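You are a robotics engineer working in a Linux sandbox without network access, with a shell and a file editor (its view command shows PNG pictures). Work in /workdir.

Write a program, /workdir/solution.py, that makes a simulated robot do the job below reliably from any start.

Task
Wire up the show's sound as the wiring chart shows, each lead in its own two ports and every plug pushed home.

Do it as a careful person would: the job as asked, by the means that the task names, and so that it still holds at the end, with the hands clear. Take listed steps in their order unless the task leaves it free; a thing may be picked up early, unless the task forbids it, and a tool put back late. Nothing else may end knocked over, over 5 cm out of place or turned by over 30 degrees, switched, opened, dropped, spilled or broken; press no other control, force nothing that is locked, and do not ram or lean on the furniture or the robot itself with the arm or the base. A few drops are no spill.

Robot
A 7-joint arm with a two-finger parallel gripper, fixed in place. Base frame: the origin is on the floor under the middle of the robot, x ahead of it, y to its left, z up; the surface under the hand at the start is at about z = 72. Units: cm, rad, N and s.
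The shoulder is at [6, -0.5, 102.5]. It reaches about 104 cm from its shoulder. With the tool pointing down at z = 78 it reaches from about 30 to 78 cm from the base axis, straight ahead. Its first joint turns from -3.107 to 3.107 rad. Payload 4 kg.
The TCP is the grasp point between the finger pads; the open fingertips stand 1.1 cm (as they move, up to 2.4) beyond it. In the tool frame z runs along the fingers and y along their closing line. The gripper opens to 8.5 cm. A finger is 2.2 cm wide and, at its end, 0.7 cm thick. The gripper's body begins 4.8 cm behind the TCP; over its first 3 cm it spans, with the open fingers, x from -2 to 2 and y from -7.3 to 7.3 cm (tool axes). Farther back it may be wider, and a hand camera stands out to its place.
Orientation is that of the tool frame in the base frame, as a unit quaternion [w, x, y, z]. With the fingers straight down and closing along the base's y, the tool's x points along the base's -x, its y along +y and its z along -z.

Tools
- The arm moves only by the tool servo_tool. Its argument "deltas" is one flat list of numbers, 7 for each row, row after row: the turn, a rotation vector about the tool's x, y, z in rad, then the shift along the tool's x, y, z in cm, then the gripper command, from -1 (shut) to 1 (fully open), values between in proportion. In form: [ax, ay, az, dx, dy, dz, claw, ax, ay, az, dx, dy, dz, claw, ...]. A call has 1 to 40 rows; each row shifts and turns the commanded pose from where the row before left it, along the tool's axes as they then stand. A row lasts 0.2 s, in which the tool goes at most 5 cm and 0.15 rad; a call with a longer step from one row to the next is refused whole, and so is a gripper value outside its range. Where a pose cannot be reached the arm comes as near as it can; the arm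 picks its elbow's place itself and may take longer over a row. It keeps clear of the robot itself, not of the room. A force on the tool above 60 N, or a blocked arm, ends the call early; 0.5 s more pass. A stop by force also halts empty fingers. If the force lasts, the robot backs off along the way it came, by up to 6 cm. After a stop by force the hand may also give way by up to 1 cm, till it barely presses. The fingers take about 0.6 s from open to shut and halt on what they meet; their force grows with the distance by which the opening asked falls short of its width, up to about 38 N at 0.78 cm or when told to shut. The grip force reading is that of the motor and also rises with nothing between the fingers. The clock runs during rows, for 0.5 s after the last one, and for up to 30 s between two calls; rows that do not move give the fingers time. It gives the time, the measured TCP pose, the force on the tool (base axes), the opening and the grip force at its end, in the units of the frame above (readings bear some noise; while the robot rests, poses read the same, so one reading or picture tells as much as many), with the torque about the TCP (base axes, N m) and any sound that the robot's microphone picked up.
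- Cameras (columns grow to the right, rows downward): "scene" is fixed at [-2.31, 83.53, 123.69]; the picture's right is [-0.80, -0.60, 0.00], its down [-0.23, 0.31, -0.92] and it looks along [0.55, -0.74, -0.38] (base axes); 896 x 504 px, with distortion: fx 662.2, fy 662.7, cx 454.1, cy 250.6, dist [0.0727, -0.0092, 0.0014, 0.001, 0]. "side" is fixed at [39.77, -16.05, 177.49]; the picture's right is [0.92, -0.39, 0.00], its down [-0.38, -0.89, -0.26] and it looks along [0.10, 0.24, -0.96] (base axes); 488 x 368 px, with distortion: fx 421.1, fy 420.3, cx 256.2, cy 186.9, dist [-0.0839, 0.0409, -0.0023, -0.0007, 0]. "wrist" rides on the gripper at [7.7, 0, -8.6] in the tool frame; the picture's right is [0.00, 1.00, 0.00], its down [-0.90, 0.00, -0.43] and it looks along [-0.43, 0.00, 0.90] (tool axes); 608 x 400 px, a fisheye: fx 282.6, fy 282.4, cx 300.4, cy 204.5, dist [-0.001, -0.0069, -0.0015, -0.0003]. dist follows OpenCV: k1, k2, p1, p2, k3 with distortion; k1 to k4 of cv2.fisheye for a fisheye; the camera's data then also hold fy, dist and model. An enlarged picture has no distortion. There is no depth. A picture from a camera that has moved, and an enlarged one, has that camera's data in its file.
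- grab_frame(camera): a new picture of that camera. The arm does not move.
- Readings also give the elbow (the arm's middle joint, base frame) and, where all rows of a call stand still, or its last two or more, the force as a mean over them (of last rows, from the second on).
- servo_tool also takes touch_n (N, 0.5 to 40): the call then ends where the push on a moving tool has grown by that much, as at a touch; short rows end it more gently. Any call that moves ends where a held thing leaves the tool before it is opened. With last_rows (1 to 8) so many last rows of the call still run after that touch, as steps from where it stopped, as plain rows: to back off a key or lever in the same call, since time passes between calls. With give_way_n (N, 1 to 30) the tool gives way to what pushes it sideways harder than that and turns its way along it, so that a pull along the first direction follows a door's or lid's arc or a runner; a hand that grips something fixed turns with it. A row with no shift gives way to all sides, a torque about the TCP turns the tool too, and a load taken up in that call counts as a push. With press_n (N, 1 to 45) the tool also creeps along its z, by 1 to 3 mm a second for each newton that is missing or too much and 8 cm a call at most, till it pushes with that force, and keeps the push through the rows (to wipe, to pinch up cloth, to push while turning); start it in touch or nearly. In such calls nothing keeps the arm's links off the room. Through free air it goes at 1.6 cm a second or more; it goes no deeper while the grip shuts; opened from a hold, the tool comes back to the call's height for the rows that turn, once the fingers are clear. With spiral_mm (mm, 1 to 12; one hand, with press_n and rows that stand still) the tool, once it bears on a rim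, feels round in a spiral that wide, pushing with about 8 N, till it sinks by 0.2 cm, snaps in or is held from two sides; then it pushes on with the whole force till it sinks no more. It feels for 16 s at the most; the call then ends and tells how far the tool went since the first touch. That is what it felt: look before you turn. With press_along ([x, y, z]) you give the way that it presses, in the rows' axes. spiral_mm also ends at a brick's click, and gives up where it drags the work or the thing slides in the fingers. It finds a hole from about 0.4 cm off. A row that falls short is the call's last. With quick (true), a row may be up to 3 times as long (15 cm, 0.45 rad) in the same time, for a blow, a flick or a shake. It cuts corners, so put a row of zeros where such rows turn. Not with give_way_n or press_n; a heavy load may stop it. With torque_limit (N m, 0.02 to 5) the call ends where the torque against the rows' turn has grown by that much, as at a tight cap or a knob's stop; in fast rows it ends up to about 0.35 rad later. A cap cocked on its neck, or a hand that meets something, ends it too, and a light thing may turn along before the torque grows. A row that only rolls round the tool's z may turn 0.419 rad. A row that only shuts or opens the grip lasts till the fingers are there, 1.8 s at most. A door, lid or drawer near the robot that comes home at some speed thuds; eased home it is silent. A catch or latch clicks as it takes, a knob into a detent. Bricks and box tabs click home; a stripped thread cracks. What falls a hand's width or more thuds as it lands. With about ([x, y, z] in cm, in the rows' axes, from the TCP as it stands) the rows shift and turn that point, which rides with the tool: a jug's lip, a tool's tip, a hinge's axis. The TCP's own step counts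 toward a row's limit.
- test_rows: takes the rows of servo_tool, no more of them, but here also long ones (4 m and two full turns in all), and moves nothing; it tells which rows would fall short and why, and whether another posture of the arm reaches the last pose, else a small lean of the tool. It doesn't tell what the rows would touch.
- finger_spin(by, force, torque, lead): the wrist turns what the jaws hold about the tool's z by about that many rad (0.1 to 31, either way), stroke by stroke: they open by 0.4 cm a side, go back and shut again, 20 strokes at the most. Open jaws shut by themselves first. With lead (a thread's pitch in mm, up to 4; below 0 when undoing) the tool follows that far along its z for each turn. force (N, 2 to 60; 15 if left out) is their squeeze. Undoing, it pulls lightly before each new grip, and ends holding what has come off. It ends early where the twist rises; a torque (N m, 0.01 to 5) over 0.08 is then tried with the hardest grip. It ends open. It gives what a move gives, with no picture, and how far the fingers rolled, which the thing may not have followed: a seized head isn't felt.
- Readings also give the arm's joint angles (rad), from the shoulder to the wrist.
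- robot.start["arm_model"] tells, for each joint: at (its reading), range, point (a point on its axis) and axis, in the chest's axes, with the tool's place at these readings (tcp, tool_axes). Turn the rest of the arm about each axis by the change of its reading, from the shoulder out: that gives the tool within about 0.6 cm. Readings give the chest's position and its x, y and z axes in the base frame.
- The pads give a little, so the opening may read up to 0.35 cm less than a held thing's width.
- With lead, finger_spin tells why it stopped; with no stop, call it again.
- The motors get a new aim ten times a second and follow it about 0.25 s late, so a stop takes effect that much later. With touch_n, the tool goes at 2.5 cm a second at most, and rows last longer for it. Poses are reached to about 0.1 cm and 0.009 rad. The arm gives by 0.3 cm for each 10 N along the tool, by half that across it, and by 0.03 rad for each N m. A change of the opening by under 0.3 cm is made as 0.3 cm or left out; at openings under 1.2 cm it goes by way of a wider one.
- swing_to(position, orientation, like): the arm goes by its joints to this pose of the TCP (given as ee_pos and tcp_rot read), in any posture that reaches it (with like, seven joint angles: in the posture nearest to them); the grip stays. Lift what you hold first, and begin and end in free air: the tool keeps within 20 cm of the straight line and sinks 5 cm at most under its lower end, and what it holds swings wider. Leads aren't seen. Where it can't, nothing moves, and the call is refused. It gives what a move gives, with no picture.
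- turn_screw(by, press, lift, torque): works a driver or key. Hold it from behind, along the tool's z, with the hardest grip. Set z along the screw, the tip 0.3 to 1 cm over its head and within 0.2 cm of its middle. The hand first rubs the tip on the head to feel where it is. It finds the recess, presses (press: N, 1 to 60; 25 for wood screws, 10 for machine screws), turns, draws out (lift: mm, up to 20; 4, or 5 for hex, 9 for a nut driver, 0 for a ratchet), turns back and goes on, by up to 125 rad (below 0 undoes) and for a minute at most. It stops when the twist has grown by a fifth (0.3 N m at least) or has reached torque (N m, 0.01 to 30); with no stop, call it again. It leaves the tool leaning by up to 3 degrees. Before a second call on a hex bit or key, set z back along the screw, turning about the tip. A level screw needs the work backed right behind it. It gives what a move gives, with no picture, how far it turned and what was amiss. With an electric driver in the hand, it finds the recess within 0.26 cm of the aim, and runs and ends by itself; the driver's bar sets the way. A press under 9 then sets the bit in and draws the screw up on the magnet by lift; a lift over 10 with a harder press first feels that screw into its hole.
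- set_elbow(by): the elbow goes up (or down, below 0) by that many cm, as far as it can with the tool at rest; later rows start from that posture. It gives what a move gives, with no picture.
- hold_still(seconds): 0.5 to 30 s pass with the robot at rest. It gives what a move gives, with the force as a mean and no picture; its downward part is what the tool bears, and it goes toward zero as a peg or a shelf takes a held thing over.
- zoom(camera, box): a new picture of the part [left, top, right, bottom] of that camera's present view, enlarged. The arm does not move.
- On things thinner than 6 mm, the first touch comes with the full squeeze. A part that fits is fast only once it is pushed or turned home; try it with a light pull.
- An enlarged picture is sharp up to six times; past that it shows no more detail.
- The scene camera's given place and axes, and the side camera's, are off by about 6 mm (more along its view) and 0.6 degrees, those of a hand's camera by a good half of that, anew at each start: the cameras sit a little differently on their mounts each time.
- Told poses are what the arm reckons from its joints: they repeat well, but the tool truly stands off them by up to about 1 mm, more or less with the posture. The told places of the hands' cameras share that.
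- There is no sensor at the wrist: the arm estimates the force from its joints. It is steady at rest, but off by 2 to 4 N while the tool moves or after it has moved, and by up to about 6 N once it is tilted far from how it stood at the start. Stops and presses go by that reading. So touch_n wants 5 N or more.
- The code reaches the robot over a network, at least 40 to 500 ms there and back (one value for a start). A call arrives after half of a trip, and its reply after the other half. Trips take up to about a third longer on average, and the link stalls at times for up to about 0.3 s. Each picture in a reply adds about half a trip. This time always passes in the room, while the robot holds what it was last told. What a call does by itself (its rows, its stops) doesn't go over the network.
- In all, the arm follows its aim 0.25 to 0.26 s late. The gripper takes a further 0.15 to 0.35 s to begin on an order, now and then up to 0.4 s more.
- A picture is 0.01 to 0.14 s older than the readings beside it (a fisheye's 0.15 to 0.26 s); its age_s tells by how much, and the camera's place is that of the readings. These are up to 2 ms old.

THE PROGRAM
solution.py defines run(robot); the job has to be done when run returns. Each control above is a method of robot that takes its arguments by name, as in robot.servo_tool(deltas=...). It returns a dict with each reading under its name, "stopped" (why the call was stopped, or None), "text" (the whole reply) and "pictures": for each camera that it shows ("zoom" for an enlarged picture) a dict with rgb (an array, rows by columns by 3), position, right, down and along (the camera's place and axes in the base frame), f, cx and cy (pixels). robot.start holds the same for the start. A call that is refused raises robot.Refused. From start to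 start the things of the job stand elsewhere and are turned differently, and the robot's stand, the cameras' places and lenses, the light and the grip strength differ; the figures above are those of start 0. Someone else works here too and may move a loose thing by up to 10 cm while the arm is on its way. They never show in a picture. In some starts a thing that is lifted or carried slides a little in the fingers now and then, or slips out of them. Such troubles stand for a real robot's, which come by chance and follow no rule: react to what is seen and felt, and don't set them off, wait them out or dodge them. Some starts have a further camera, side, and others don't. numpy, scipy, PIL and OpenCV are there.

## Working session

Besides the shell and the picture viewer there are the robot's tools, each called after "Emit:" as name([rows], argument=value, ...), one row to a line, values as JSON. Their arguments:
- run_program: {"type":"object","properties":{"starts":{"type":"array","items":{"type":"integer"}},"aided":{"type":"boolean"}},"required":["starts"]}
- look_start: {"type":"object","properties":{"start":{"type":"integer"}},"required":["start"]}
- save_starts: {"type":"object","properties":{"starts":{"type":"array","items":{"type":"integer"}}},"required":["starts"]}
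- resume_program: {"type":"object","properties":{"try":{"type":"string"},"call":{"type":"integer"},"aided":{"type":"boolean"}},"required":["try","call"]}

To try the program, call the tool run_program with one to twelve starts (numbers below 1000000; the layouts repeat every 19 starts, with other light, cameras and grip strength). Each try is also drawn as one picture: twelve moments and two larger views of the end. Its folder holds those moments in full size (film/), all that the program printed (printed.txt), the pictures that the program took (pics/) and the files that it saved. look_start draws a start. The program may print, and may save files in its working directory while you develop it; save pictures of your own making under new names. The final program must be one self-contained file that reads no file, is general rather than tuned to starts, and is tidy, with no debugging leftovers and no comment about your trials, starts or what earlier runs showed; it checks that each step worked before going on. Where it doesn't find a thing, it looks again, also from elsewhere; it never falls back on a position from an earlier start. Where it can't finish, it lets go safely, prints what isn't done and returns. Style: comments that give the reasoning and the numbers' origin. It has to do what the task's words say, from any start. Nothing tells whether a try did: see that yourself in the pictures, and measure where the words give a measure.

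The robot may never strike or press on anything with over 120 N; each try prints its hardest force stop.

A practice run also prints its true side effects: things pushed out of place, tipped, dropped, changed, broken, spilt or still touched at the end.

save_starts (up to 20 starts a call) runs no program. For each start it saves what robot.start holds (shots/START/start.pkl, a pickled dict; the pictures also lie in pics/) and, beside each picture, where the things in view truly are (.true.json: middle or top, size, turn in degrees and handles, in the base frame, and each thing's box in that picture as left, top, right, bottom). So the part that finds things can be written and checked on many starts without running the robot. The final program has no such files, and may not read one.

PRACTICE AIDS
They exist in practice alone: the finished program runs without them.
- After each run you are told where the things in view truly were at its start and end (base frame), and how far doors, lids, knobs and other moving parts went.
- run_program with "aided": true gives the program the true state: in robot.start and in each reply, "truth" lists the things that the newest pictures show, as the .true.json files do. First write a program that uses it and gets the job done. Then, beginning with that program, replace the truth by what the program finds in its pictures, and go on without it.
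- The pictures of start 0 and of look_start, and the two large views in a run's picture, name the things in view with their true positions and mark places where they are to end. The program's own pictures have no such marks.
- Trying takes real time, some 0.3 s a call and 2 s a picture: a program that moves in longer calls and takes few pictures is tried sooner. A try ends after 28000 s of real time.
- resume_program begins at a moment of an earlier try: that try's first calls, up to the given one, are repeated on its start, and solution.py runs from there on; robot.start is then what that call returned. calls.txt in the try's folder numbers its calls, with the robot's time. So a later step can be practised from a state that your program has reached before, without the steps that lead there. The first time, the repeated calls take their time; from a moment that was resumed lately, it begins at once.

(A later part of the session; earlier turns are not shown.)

Emit:
run_program(starts=[200,201,202,203,204,205,206,207,208,209])

```text
start 200: the program ran to its end; ended at 877 s after 597 calls; force stops 0; side effects: none; picture: runs/040_start200/film.png
truly, at the start (base frame, cm): red lead middle [64.2, -23.5, 72.3]; red plug middle [49.5, -27.2, 72.6], turned -59.0 degrees; red plug middle [50.9, -30.8, 72.6], turned 98.0 degrees; blue lead middle [56.4, -26.2, 72.6]; blue plug middle [41.9, -23.0, 72.6], turned 84.0 degrees; blue plug middle [41.7, -26.8, 72.6], turned -73.0 degrees; yellow lead middle [47.3, -35.5, 72.3]; yellow plug middle [32.3, -37.4, 72.6], turned -66.0 degrees; yellow plug middle [33.2, -41.1, 72.6], turned 67.0 degrees; white lead middle [13.3, -18.2, 72.3]; white plug middle [29.1, -19.6, 72.7], turned -99.0 degrees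; white plug middle [28.3, -23.3, 72.7], turned -98.0 degrees; green lead middle [6.9, -39.2, 72.3]; green plug middle [22.5, -36.1, 72.7], turned 74.0 degrees; green plug middle [22.8, -39.9, 72.7], turned -77.0 degrees; orange lead middle [18.7, -31.7, 72.3]
truly, at the end (base frame, cm): red lead middle [55.9, -31.4, 74.4]; red plug middle [70.5, -42.3, 76.0], turned 179.0 degrees; red plug middle [41.9, -42.3, 76.0], turned 2.0 degrees; blue lead middle [50.7, -31.1, 74.5]; blue plug middle [62.5, -42.3, 76.0], turned 2.0 degrees; blue plug middle [37.5, -42.3, 76.0], turned -180.0 degrees; yellow lead middle [49.8, -28.0, 73.7]; yellow plug middle [54.5, -42.3, 76.0], turned 16.0 degrees; yellow plug middle [46.3, -42.3, 76.0], turned 14.0 degrees; white lead middle [28.2, -39.3, 74.7]; white plug middle [31.5, -43.1, 76.0], turned -180.0 degrees; white plug middle [14.2, -43.1, 76.0], turned -179.0 degrees; green lead middle [18.1, -29.2, 73.6]; green plug middle [9.4, -43.1, 76.0], turned -179.0 degrees; green plug middle [27.1, -43.1, 76.0], turned -177.0 degrees; orange lead middle [10.7, -30.2, 74.1]
All six leads are plugged in as the chart shows.

start 201: the program ran to its end; ended at 882 s after 591 calls; force stops 0; side effects: none; picture: runs/040_start201/film.png
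truly, at the start (base frame, cm): red lead middle [21.7, 38.8, 72.4]; red plug middle [32.4, 28.1, 72.6], turned -157.0 degrees; red plug middle [35.3, 32.1, 72.6], turned -115.0 degrees; blue lead middle [32.2, 35.7, 72.3]; blue plug middle [38.6, 22.7, 72.6], turned -142.0 degrees; blue plug middle [42.5, 23.9, 72.6], turned 56.0 degrees; yellow lead middle [28.8, 49.2, 72.3]; yellow plug middle [36.8, 36.9, 72.6], turned 33.0 degrees; yellow plug middle [40.0, 38.8, 72.6], turned -150.0 degrees; white lead middle [50.5, 4.3, 72.4]; white plug middle [37.1, 12.9, 72.7], turned -128.0 degrees; white plug middle [39.5, 15.7, 72.7], turned -135.0 degrees; green lead middle [70.4, 8.7, 72.3]; green plug middle [57.4, 16.8, 72.7], turned -125.0 degrees; green plug middle [59.1, 20.2, 72.7], turned 67.0 degrees; orange lead middle [61.7, -2.2, 72.3]
truly, at the end (base frame, cm): red lead middle [28.4, 37.2, 74.2]; red plug middle [26.0, 55.0, 76.0], turned 137.0 degrees; red plug middle [46.2, 34.8, 76.0], turned -48.0 degrees; blue lead middle [32.5, 33.4, 74.4]; blue plug middle [31.7, 49.4, 76.0], turned -46.0 degrees; blue plug middle [49.3, 31.7, 76.0], turned -45.0 degrees; yellow lead middle [27.9, 35.9, 73.4]; yellow plug middle [37.3, 43.7, 76.0], turned 136.0 degrees; yellow plug middle [43.1, 37.9, 76.0], turned -52.0 degrees; white lead middle [52.6, 10.5, 73.9]; white plug middle [66.4, 15.8, 76.0], turned 135.0 degrees; white plug middle [54.2, 28.0, 76.0], turned 134.0 degrees; green lead middle [53.4, 9.2, 74.2]; green plug middle [69.8, 12.4, 76.0], turned 134.0 degrees; green plug middle [57.3, 24.9, 76.0], turned -43.0 degrees; orange lead middle [59.7, 5.3, 74.1]
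All six leads are plugged in as the chart shows.

start 202: the program ran to its end; ended at 808 s after 475 calls; force stops 0; side effects: none; picture: runs/040_start202/film.png
truly, at the start (base frame, cm): red lead middle [71.3, -29.0, 72.3]; red plug middle [57.2, -34.6, 72.6], turned 81.0 degrees; red plug middle [59.0, -37.9, 72.6], turned 100.0 degrees; blue lead middle [56.3, -20.2, 70.6]; blue plug middle [41.6, -23.3, 72.6], turned 113.0 degrees; blue plug middle [43.3, -26.9, 72.6], turned 115.0 degrees; yellow lead middle [63.0, -45.7, 72.3]; yellow plug middle [49.3, -41.4, 72.6], turned -111.0 degrees; yellow plug middle [47.7, -44.9, 72.6], turned 54.0 degrees; white lead middle [12.2, -22.8, 72.3]; white plug middle [28.1, -23.6, 72.7], turned -94.0 degrees; white plug middle [27.5, -27.3, 72.7], turned -96.0 degrees; green lead middle [19.4, -43.2, 72.3]; green plug middle [35.3, -43.1, 72.7], turned 67.0 degrees; green plug middle [34.8, -46.8, 72.7], turned -90.0 degrees; orange lead middle [18.9, -31.6, 72.3]
truly, at the end (base frame, cm): red lead middle [61.3, -36.1, 74.1]; red plug middle [75.5, -47.3, 76.0], turned 180.0 degrees; red plug middle [46.9, -47.3, 76.0], turned 2.0 degrees; blue lead middle [55.3, -35.4, 74.1]; blue plug middle [67.5, -47.3, 76.0], turned -180.0 degrees; blue plug middle [42.5, -47.3, 76.0], turned 180.0 degrees; yellow lead middle [57.5, -33.5, 73.4]; yellow plug middle [59.5, -47.3, 76.0], turned 2.0 degrees; yellow plug middle [51.3, -47.3, 76.0], turned 178.0 degrees; white lead middle [26.7, -34.0, 73.7]; white plug middle [19.2, -48.1, 76.0], turned -178.0 degrees; white plug middle [36.5, -48.1, 76.0], turned -148.0 degrees; green lead middle [24.0, -34.2, 74.1]; green plug middle [14.4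, -48.1, 76.0], turned -2.0 degrees; green plug middle [32.1, -48.1, 76.0], turned -157.0 degrees; orange lead middle [15.7, -35.0, 74.0]
All six leads are plugged in as the chart shows.

start 203: the program ran to its end; ended at 813 s after 503 calls; force stops 0; side effects: none; picture: runs/040_start203/film.png
truly, at the start (base frame, cm): red lead middle [53.4, 57.2, 72.4]; red plug middle [44.5, 43.2, 72.6], turned 3.0 degrees; red plug middle [49.7, 44.8, 72.6], turned -124.0 degrees; blue lead middle [39.3, 53.8, 72.3]; blue plug middle [34.9, 39.3, 72.6], turned 161.0 degrees; blue plug middle [38.6, 38.7, 72.6], turned 123.0 degrees; yellow lead middle [55.1, 46.6, 72.4]; yellow plug middle [52.9, 31.7, 72.6], turned 173.0 degrees; yellow plug middle [56.6, 32.0, 72.6], turned -46.0 degrees; white lead middle [35.1, 3.1, 72.3]; white plug middle [33.2, 18.9, 72.7], turned 163.0 degrees; white plug middle [37.0, 18.9, 72.7], turned 6.0 degrees; green lead middle [54.5, -1.8, 72.3]; green plug middle [50.8, 13.2, 72.7], turned -175.0 degrees; green plug middle [54.5, 14.2, 72.7], turned 19.0 degrees; orange lead middle [51.2, 7.9, 72.3]
truly, at the end (base frame, cm): red lead middle [46.4, 46.2, 74.1]; red plug middle [57.3, 60.5, 76.0], turned -91.0 degrees; red plug middle [57.3, 31.9, 76.0], turned -92.0 degrees; blue lead middle [45.3, 40.1, 74.0]; blue plug middle [57.3, 52.5, 76.0], turned -92.0 degrees; blue plug middle [57.3, 27.5, 76.0], turned -96.0 degrees; yellow lead middle [47.3, 46.5, 73.7]; yellow plug middle [57.3, 44.5, 76.0], turned -89.0 degrees; yellow plug middle [57.3, 36.3, 76.0], turned 90.0 degrees; white lead middle [44.0, 12.8, 73.8]; white plug middle [58.1, 4.2, 76.0], turned -81.0 degrees; white plug middle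 [58.1, 21.5, 76.0], turned -67.0 degrees; green lead middle [51.0, 1.9, 73.7]; green plug middle [58.1, -0.6, 76.0], turned 90.0 degrees; green plug middle [58.1, 17.1, 76.0], turned 90.0 degrees; orange lead middle [51.1, -1.6, 74.2]
All six leads are plugged in as the chart shows.

start 204: the program ran to its end; ended at 948 s after 624 calls; force stops 0; side effects: none; picture: runs/040_start204/film.png
truly, at the start (base frame, cm): red lead middle [28.6, 70.1, 72.6]; red plug middle [32.6, 55.9, 72.6], turned -153.0 degrees; red plug middle [34.6, 56.3, 72.6], turned -152.0 degrees; blue lead middle [27.5, 68.3, 72.3]; blue plug middle [25.2, 53.3, 72.6], turned -7.0 degrees; blue plug middle [27.6, 53.3, 72.6], turned -1.0 degrees; yellow lead middle [37.6, 63.6, 72.3]; yellow plug middle [41.0, 48.7, 72.6], turned 35.0 degrees; yellow plug middle [44.2, 50.6, 72.6], turned -163.0 degrees; white lead middle [37.2, 11.7, 72.6]; white plug middle [23.6, 19.2, 72.7], turned 68.0 degrees; white plug middle [28.7, 24.3, 72.8], turned -149.0 degrees; green lead middle [46.3, 19.4, 72.3]; green plug middle [42.3, 33.3, 72.7], turned -161.0 degrees; green plug middle [45.6, 35.3, 72.7], turned 34.0 degrees; orange lead middle [32.9, 21.9, 72.3]
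truly, at the end (base frame, cm): red lead middle [37.5, 60.9, 74.5]; red plug middle [47.3, 75.5, 76.0], turned 90.0 degrees; red plug middle [47.3, 46.9, 76.0], turned -90.0 degrees; blue lead middle [37.0, 56.2, 74.0]; blue plug middle [47.3, 67.5, 76.0], turned -92.0 degrees; blue plug middle [47.3, 42.5, 76.0], turned 90.0 degrees; yellow lead middle [33.1, 55.0, 73.9]; yellow plug middle [47.3, 59.5, 76.0], turned 97.0 degrees; yellow plug middle [47.3, 51.3, 76.0], turned 95.0 degrees; white lead middle [33.0, 27.6, 74.3]; white plug middle [48.1, 19.2, 76.0], turned 157.0 degrees; white plug middle [48.1, 36.5, 76.0], turned 90.0 degrees; green lead middle [42.0, 17.2, 73.7]; green plug middle [48.1, 14.4, 76.0], turned -89.0 degrees; green plug middle [48.1, 32.1, 76.0], turned -89.0 degrees; orange lead middle [35.8, 15.5, 73.8]
All six leads are plugged in as the chart shows.

start 205: the program ran to its end; ended at 1086 s after 625 calls; force stops 0; side effects: none; picture: runs/040_start205/film.png
truly, at the start (base frame, cm): red lead middle [46.1, 48.6, 72.4]; red plug middle [37.4, 35.9, 72.6], turned 149.0 degrees; red plug middle [40.8, 34.6, 72.6], turned 155.0 degrees; blue lead middle [29.2, 37.5, 72.2]; blue plug middle [36.4, 24.3, 72.6], turned -144.0 degrees; blue plug middle [39.5, 26.5, 72.6], turned -144.0 degrees; yellow lead middle [48.7, 42.4, 72.4]; yellow plug middle [48.0, 26.0, 72.6], turned 180.0 degrees; yellow plug middle [52.8, 29.5, 72.6], turned 176.0 degrees; white lead middle [28.9, 0.3, 72.3]; white plug middle [29.4, 16.2, 72.7], turned 155.0 degrees; white plug middle [33.1, 15.7, 72.7], turned -2.0 degrees; green lead middle [50.6, -11.3, 72.3]; green plug middle [47.9, 3.0, 72.7], turned -161.0 degrees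; green plug middle [51.3, 4.6, 72.7], turned 29.0 degrees; orange lead middle [43.4, -1.6, 72.3]
truly, at the end (base frame, cm): red lead middle [43.8, 42.5, 74.2]; red plug middle [52.3, 55.5, 76.0], turned 89.0 degrees; red plug middle [52.3, 26.9, 76.0], turned -89.0 degrees; blue lead middle [40.8, 34.7, 73.8]; blue plug middle [52.3, 47.5, 76.0], turned -91.0 degrees; blue plug middle [52.3, 22.5, 76.0], turned 96.0 degrees; yellow lead middle [42.9, 42.5, 73.6]; yellow plug middle [52.3, 39.5, 76.0], turned -101.0 degrees; yellow plug middle [52.3, 31.3, 76.0], turned -91.0 degrees; white lead middle [38.8, 7.0, 73.6]; white plug middle [53.1, -0.8, 76.0], turned -89.0 degrees; white plug middle [53.1, 16.5, 76.0], turned 79.0 degrees; green lead middle [41.6, 4.8, 73.6]; green plug middle [53.1, -5.6, 76.0], turned -89.0 degrees; green plug middle [53.0, 12.1, 76.0], turned -91.0 degrees; orange lead middle [40.0, -4.2, 74.2]
All six leads are plugged in as the chart shows.

start 206: the program ran to its end; ended at 819 s after 562 calls; force stops 0; side effects: none; picture: runs/040_start206/film.png
truly, at the start (base frame, cm): red lead middle [72.4, 8.2, 72.3]; red plug middle [57.9, 4.2, 72.6], turned -53.0 degrees; red plug middle [59.4, 0.6, 72.6], turned -35.0 degrees; blue lead middle [64.0, 18.6, 72.3]; blue plug middle [51.9, 9.5, 72.6], turned 125.0 degrees; blue plug middle [54.5, 6.8, 72.6], turned 87.0 degrees; yellow lead middle [75.7, 10.9, 72.5]; yellow plug middle [65.2, -0.3, 72.6], turned 167.0 degrees; yellow plug middle [68.7, -2.3, 72.6], turned 140.0 degrees; white lead middle [32.5, -6.2, 72.2]; white plug middle [44.6, 4.1, 72.7], turned -56.0 degrees; white plug middle [46.7, 0.9, 72.7], turned -56.0 degrees; green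 lead middle [37.5, -31.4, 72.3]; green plug middle [46.6, -19.0, 72.7], turned -23.0 degrees; green plug middle [49.8, -21.1, 72.7], turned -30.0 degrees; orange lead middle [42.2, -23.0, 72.3]
truly, at the end (base frame, cm): red lead middle [76.4, 9.1, 73.8]; red plug middle [86.8, 12.9, 76.0], turned -135.0 degrees; red plug middle [66.6, -7.3, 76.0], turned -135.0 degrees; blue lead middle [64.0, 6.9, 73.8]; blue plug middle [81.2, 7.2, 76.0], turned -136.0 degrees; blue plug middle [63.5, -10.5, 76.0], turned 41.0 degrees; yellow lead middle [62.0, 8.3, 74.0]; yellow plug middle [75.5, 1.6, 76.0], turned -144.0 degrees; yellow plug middle [69.7, -4.2, 76.0], turned 57.0 degrees; white lead middle [43.7, -11.5, 73.7]; white plug middle [47.6, -27.5, 76.0], turned -133.0 degrees; white plug middle [59.8, -15.3, 76.0], turned -118.0 degrees; green lead middle [40.0, -17.4, 73.7]; green plug middle [44.2, -30.9, 76.0], turned -132.0 degrees; green plug middle [56.7, -18.4, 76.0], turned -134.0 degrees; orange lead middle [36.2, -20.9, 74.5]
All six leads are plugged in as the chart shows.

start 207: the program ran to its end; ended at 642 s after 480 calls; force stops 0; side effects: none; picture: runs/040_start207/film.png
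truly, at the start (base frame, cm): red lead middle [50.8, 29.0, 72.3]; red plug middle [47.7, 14.2, 72.6], turned 138.0 degrees; red plug middle [51.5, 13.9, 72.6], turned 156.0 degrees; blue lead middle [42.9, 37.1, 72.3]; blue plug middle [39.9, 22.2, 72.6], turned 167.0 degrees; blue plug middle [43.7, 21.9, 72.6], turned 129.0 degrees; yellow lead middle [61.3, 34.6, 72.3]; yellow plug middle [57.5, 21.3, 72.6], turned -26.0 degrees; yellow plug middle [60.8, 19.3, 72.6], turned 142.0 degrees; white lead middle [40.4, -18.9, 72.3]; white plug middle [38.0, -3.2, 72.7], turned 161.0 degrees; white plug middle [41.8, -3.0, 72.7], turned 76.0 degrees; green lead middle [55.1, -15.4, 72.3]; green plug middle [58.2, 0.2, 72.7], turned 145.0 degrees; green plug middle [61.8, -1.0, 72.7], turned -12.0 degrees; orange lead middle [44.5, -10.7, 72.4]
truly, at the end (base frame, cm): red lead middle [51.1, 31.0, 74.4]; red plug middle [62.3, 45.5, 76.0], turned 98.0 degrees; red plug middle [62.3, 16.9, 76.0], turned -90.0 degrees; blue lead middle [50.0, 25.6, 74.0]; blue plug middle [62.3, 37.5, 76.0], turned 109.0 degrees; blue plug middle [62.3, 12.5, 76.0], turned 91.0 degrees; yellow lead middle [48.2, 25.6, 73.9]; yellow plug middle [62.3, 29.5, 76.0], turned 104.0 degrees; yellow plug middle [62.3, 21.3, 76.0], turned -91.0 degrees; white lead middle [48.9, -3.4, 73.8]; white plug middle [63.1, -10.8, 76.0], turned 88.0 degrees; white plug middle [63.1, 6.5, 76.0], turned 89.0 degrees; green lead middle [49.1, -6.1, 74.2]; green plug middle [63.1, -15.6, 76.0], turned 88.0 degrees; green plug middle [63.1, 2.1, 76.0], turned 89.0 degrees; orange lead middle [50.0, -14.3, 74.1]
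All six leads are plugged in as the chart shows.

start 208: the program ran to its end; ended at 857 s after 587 calls; force stops 0; side effects: none; picture: runs/040_start208/film.png
truly, at the start (base frame, cm): red lead middle [75.6, -32.5, 72.3]; red plug middle [61.3, -27.4, 72.6], turned 18.0 degrees; red plug middle [60.5, -31.1, 72.6], turned 60.0 degrees; blue lead middle [61.2, -22.3, 72.3]; blue plug middle [47.0, -27.5, 72.6], turned 108.0 degrees; blue plug middle [48.7, -30.9, 72.6], turned 64.0 degrees; yellow lead middle [73.0, -40.3, 72.3]; yellow plug middle [58.9, -36.2, 72.6], turned -105.0 degrees; yellow plug middle [57.7, -39.8, 72.6], turned 60.0 degrees; white lead middle [29.1, -20.2, 72.3]; white plug middle [44.9, -18.4, 72.7], turned 73.0 degrees; white plug middle [44.9, -22.1, 72.7], turned -84.0 degrees; green lead middle [20.6, -39.3, 72.3]; green plug middle [36.5, -38.8, 72.7], turned 68.0 degrees; green plug middle [36.2, -42.5, 72.7], turned -89.0 degrees; orange lead middle [19.9, -28.3, 72.3]
truly, at the end (base frame, cm): red lead middle [66.3, -31.2, 73.9]; red plug middle [80.5, -42.3, 76.0], turned 180.0 degrees; red plug middle [51.9, -42.3, 76.0], turned -179.0 degrees; blue lead middle [59.7, -30.4, 74.0]; blue plug middle [72.5, -42.3, 76.0], turned 179.0 degrees; blue plug middle [47.5, -42.3, 76.0], turned 0.0 degrees; yellow lead middle [61.1, -28.1, 73.5]; yellow plug middle [64.5, -42.3, 76.0], turned 175.0 degrees; yellow plug middle [56.3, -42.3, 76.0], turned 178.0 degrees; white lead middle [32.0, -28.8, 73.6]; white plug middle [24.2, -43.1, 76.0], turned -160.0 degrees; white plug middle [41.5, -43.1, 76.0], turned 2.0 degrees; green lead middle [30.1, -30.6, 73.8]; green plug middle [19.4, -43.1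, 76.0], turned -1.0 degrees; green plug middle [37.1, -43.1, 76.0], turned -165.0 degrees; orange lead middle [20.6, -30.0, 74.1]
All six leads are plugged in as the chart shows.

start 209: the program ran to its end; ended at 937 s after 547 calls; force stops 0; side effects: none; picture: runs/040_start209/film.png
truly, at the start (base frame, cm): red lead middle [52.7, 39.7, 72.3]; red plug middle [48.4, 24.9, 72.6], turned 58.0 degrees; red plug middle [51.7, 25.0, 72.6], turned 168.0 degrees; blue lead middle [41.6, 34.3, 72.3]; blue plug middle [39.7, 19.3, 72.6], turned 171.0 degrees; blue plug middle [43.5, 19.2, 72.6], turned 133.0 degrees; yellow lead middle [57.7, 33.3, 72.4]; yellow plug middle [57.9, 18.3, 72.6], turned -177.0 degrees; yellow plug middle [61.4, 18.7, 72.6], turned -165.0 degrees; white lead middle [38.4, -9.6, 72.3]; white plug middle [39.9, 6.6, 72.7], turned -7.0 degrees; white plug middle [43.5, 5.2, 72.7], turned 30.0 degrees; green lead middle [59.2, -16.8, 72.3]; green plug middle [58.2, -1.0, 72.7], turned 160.0 degrees; green plug middle [62.0, -1.2, 72.7], turned 3.0 degrees; orange lead middle [45.3, -11.7, 72.3]
truly, at the end (base frame, cm): red lead middle [50.6, 30.8, 74.7]; red plug middle [62.3, 45.5, 76.0], turned 96.0 degrees; red plug middle [62.3, 16.9, 76.0], turned 98.0 degrees; blue lead middle [49.9, 25.7, 73.9]; blue plug middle [62.3, 37.5, 76.0], turned 100.0 degrees; blue plug middle [62.3, 12.5, 76.0], turned 91.0 degrees; yellow lead middle [48.5, 26.8, 74.0]; yellow plug middle [62.3, 29.5, 76.0], turned 93.0 degrees; yellow plug middle [62.3, 21.3, 76.0], turned -98.0 degrees; white lead middle [49.1, -2.3, 73.8]; white plug middle [63.1, -10.8, 76.0], turned -74.0 degrees; white plug middle [63.1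, 6.5, 76.0], turned 88.0 degrees; green lead middle [49.1, -6.5, 73.7]; green plug middle [63.1, -15.6, 76.0], turned 89.0 degrees; green plug middle [63.1, 2.1, 76.0], turned -72.0 degrees; orange lead middle [50.1, -14.3, 74.1]
All six leads are plugged in as the chart shows.
```

```bash
cd /workdir; ls runs | tail -15; ls runs/040_start200/pics | tail -20; cat runs/040_start200/printed.txt; cmp solution.py dev/final_v1.py && echo same
```

```text
035_start142
036_start142
037_start149
038_start53
039_start41
040_start200
040_start201
040_start202
040_start203
040_start204
040_start205
040_start206
040_start207
040_start208
040_start209
620_zoom.json
620_zoom.png
623_zoom.json
623_zoom.png
626_zoom.json
626_zoom.png
629_zoom.json
629_zoom.png
632_zoom.json
632_zoom.png
635_zoom.json
635_zoom.png
640_zoom.json
640_zoom.png
643_zoom.json
643_zoom.png
646_zoom.json
646_zoom.png
649_zoom.json
649_zoom.png
All six leads are plugged in as the chart shows.
same
```

```bash
cd /workdir; ls runs/040_start200; for k in 200 201 202 203 204 205 206 207 208 209; do echo $k $(ls runs/040_start$k/pics/*_zoom.png | tail -12 | xargs -n1 basename | tr '\n' ' '); done; cat dev/mont.py
```

```text
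calls.txt
film
film.png
pics
printed.txt
solution.py
200 614_zoom.png 617_zoom.png 620_zoom.png 623_zoom.png 626_zoom.png 629_zoom.png 632_zoom.png 635_zoom.png 640_zoom.png 643_zoom.png 646_zoom.png 649_zoom.png
201 600_zoom.png 603_zoom.png 606_zoom.png 610_zoom.png 613_zoom.png 616_zoom.png 619_zoom.png 622_zoom.png 634_zoom.png 637_zoom.png 640_zoom.png 643_zoom.png
202 488_zoom.png 492_zoom.png 496_zoom.png 499_zoom.png 502_zoom.png 505_zoom.png 508_zoom.png 511_zoom.png 514_zoom.png 517_zoom.png 522_zoom.png 525_zoom.png
203 517_zoom.png 520_zoom.png 524_zoom.png 527_zoom.png 530_zoom.png 533_zoom.png 536_zoom.png 539_zoom.png 542_zoom.png 545_zoom.png 548_zoom.png 551_zoom.png
204 640_zoom.png 644_zoom.png 647_zoom.png 650_zoom.png 653_zoom.png 656_zoom.png 659_zoom.png 662_zoom.png 666_zoom.png 669_zoom.png 672_zoom.png 676_zoom.png
205 646_zoom.png 649_zoom.png 652_zoom.png 655_zoom.png 658_zoom.png 661_zoom.png 664_zoom.png 667_zoom.png 671_zoom.png 674_zoom.png 677_zoom.png 680_zoom.png
206 579_zoom.png 582_zoom.png 585_zoom.png 588_zoom.png 591_zoom.png 594_zoom.png 597_zoom.png 600_zoom.png 603_zoom.png 606_zoom.png 609_zoom.png 613_zoom.png
207 493_zoom.png 496_zoom.png 499_zoom.png 502_zoom.png 506_zoom.png 509_zoom.png 512_zoom.png 515_zoom.png 518_zoom.png 521_zoom.png 524_zoom.png 527_zoom.png
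208 601_zoom.png 604_zoom.png 607_zoom.png 610_zoom.png 614_zoom.png 617_zoom.png 620_zoom.png 623_zoom.png 626_zoom.png 629_zoom.png 633_zoom.png 636_zoom.png
209 568_zoom.png 571_zoom.png 574_zoom.png 577_zoom.png 580_zoom.png 583_zoom.png 586_zoom.png 589_zoom.png 592_zoom.png 595_zoom.png 598_zoom.png 602_zoom.png
import cv2,numpy as np,sys
def mont(files,out,cols,scale=1.0,labels=None):
    ims=[]
    for i,f in enumerate(files):
        im=cv2.imread(f) if isinstance(f,str) else f.copy()
        if scale!=1: im=cv2.resize(im,None,fx=scale,fy=scale,interpolation=cv2.INTER_AREA if scale<1 else cv2.INTER_CUBIC)
        cv2.putText(im,str(labels[i]) if labels else (f[-28:] if isinstance(f,str) else str(i)),(5,18),0,0.55,(0,255,255),1,cv2.LINE_AA)
        ims.append(im)
    h=max(i.shape[0] for i in ims);w=max(i.shape[1] for i in ims)
    rows=(len(ims)+cols-1)//cols
    M=np.zeros((rows*h,cols*w,3),np.uint8)
    for k,im in enumerate(ims):
        M[(k//cols)*h:(k//cols)*h+im.shape[0],(k%cols)*w:(k%cols)*w+im.shape[1]]=im
    cv2.imwrite(out,M)
if __name__=='__main__':
    mont(sys.argv[4:],sys.argv[1],int(sys.argv[2]),float(sys.argv[3]))
```

```bash
cd /workdir; sed -n 1,140p solution.py
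```

```text
"""Patch the six leads between the sound boxes as the wiring chart shows.

The hand camera finds the row of ports and, from the same pictures, its own true place on
the hand.  Each plug is then looked for on the table, taken by its barrel, measured in the
fingers, felt into its port and pushed until it is home.  A plug that can't be taken where
it lies is first moved into the open, or hauled up if it hangs over the table's edge.  At
the end every port is looked at again.

Lengths are in cm, angles in rad.  Once the ports are found, all places are in the "desk
frame": the box fronts are the plane x = 0, x points into them, y runs to the left along
them and z = 0 is the table top.  A pose of the hand is (x, y, z, yaw, tilt, roll): the
middle of the shut fingertips, the heading of the hand's camera side, how far the fingers
point ahead of straight down, and the roll about the heading.
"""
import contextlib
import itertools

import cv2
import numpy as np
from PIL import Image, ImageDraw, ImageFont
from scipy import ndimage, optimize
from scipy.spatial.transform import Rotation

rad = np.radians

TABLE_Z = 72.0      # the task's figure for the table top, base frame
TIP = 2.4           # the task's figure: shut fingertips beyond the TCP
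FULL_OPEN = 8.5
STILL = 3           # rows of rest (0.2 s each) that let the arm settle for a picture

# The equipment, as measured in enlarged pictures.  The ports' places along the row only
# tell which ring is which; each port is measured anew.
PORT_PATTERN = {
    "HOST OUT": 36.0, "GUEST OUT": 28.0, "STOVE OUT": 20.0,
    "MIXER IN 1": 11.8, "MIXER IN 2": 7.4, "MIXER IN 3": 3.0,
    "MIXER A": -3.0, "MIXER B": -7.4, "MIXER MON": -11.8,
    "RECORDER A": -20.3, "RECORDER B": -25.1, "SPEAKER IN": -35.7,
}
PORT_Z = 4.0        # ports above the table
RING_R = 0.87       # the grey ring round each port

# The two sizes of plug: the barrel's radius, and the pin's radius and length.  The mini
# plugs belong in the six ports on the left, whose holes are the narrow ones.  Behind each
# barrel a black sleeve leads to the cord.
MINI, JACK = (0.6, 0.175, 1.4), (0.7, 0.32, 3.0)
BARREL, SLEEVE, CORD_R = 2.8, 1.0, 0.225
TO_CORD = BARREL / 2 + SLEEVE       # from the barrel's middle
CORD_LENGTH = 48.0
STRIP = 28.0        # depth of the table before the boxes


class Trouble(Exception):
    """A step did not work; the text says what was seen or felt."""


# ---------------------------------------------------------------------------- geometry

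def wrap(angle):
    return (angle + np.pi) % (2 * np.pi) - np.pi


def unit(v):
    return v / np.linalg.norm(v, axis=-1, keepdims=True)


def heading(yaw):
    return np.stack([np.cos(yaw), np.sin(yaw), np.zeros_like(yaw)], -1)


def plan(points):
    """The places of points on the table as x + iy, in which form they are easy to turn."""
    return points[..., 0] + 1j * points[..., 1]


def flat(places, z=0.0):
    """Points at height z from places on the table that are given as x + iy."""
    return np.stack([places.real, places.imag, np.full(places.shape, z)], -1)


def tool_axes(pose):
    """The tool's x, y, z as columns, for one pose or an array of them."""
    angles = np.asarray(pose, float)[..., [3, 5, 4]] * [1, 1, -1]
    return Rotation.from_euler("ZXY", angles).as_matrix() * [1, -1, -1]


def pose_from(tip, axes, near_yaw):
    yaw, roll, pitch = Rotation.from_matrix(axes * [1, -1, -1]).as_euler("ZXY")
    return np.r_[tip, near_yaw + wrap(yaw - near_yaw), -pitch, roll]


def shifted(pose, shift):
    return np.r_[pose[:3] + shift, pose[3:]]


def grid(*values):
    """Every combination of the values, one to a row."""
    return np.array(list(itertools.product(*values)), float)


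class Frame:
    """A level frame, given by its origin and its yaw in the base frame."""

    def __init__(self, x=0.0, y=0.0, yaw=0.0):
        self.origin = np.array([x, y, TABLE_Z])
        self.yaw = yaw
        self.axes = Rotation.from_euler("z", yaw).as_matrix()

    def from_base(self, points):
        return (np.asarray(points) - self.origin) @ self.axes

    def to_base(self, points):
        return np.asarray(points) @ self.axes.T + self.origin


class View:
    """A picture with its camera placed in a frame.

    mount corrects the told place: a rotation vector and a shift, in the camera's own axes.
    """

    def __init__(self, picture, frame, mount=np.zeros(6)):
        self.picture = picture
        self.rgb = picture["rgb"]
        told = np.column_stack([picture[k] for k in ("right", "down", "along")])
        self.position = frame.from_base(picture["position"] + told @ mount[3:])
        self.axes = frame.axes.T @ told @ Rotation.from_rotvec(mount[:3]).as_matrix()
        self.f = np.array([picture["f"], picture.get("fy", picture["f"])])
        self.centre = np.array([picture["cx"], picture["cy"]])

    def project(self, points):
        return self.pixels((points - self.position) @ self.axes)

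    def pixels(self, local):
        """Pixels of points that are given in the camera's own axes."""
        xy, depth = local[..., :2], local[..., 2:]
        model, k = self.picture.get("model"), self.picture.get("dist")
        if model == "fisheye":
            r = np.linalg.norm(xy, axis=-1, keepdims=True) + 1e-9
            t = np.arctan2(r, depth)
            xy = xy / r * t * np.polyval(np.r_[k[::-1], 1], t * t)
```

```bash
cd /workdir; mkdir -p dev/chk; F=""; for k in 200 201 202 203 204; do F="$F $(ls runs/040_start$k/pics/*_zoom.png | tail -12 | sed -n '9p;12p' | tr '\n' ' ')"; done; python3 -c "
import cv2,sys
print(cv2.imread('runs/040_start200/pics/649_zoom.png').shape)"; python3 dev/mont.py dev/chk/o1.png 4 0.5 $F; F=""; for k in 205 206 207 208 209; do F="$F $(ls runs/040_start$k/pics/*_zoom.png | tail -12 | sed -n '9p;12p' | tr '\n' ' ')"; done; python3 dev/mont.py dev/chk/o2.png 4 0.5 $F
```

```text
(608, 608, 3)
```

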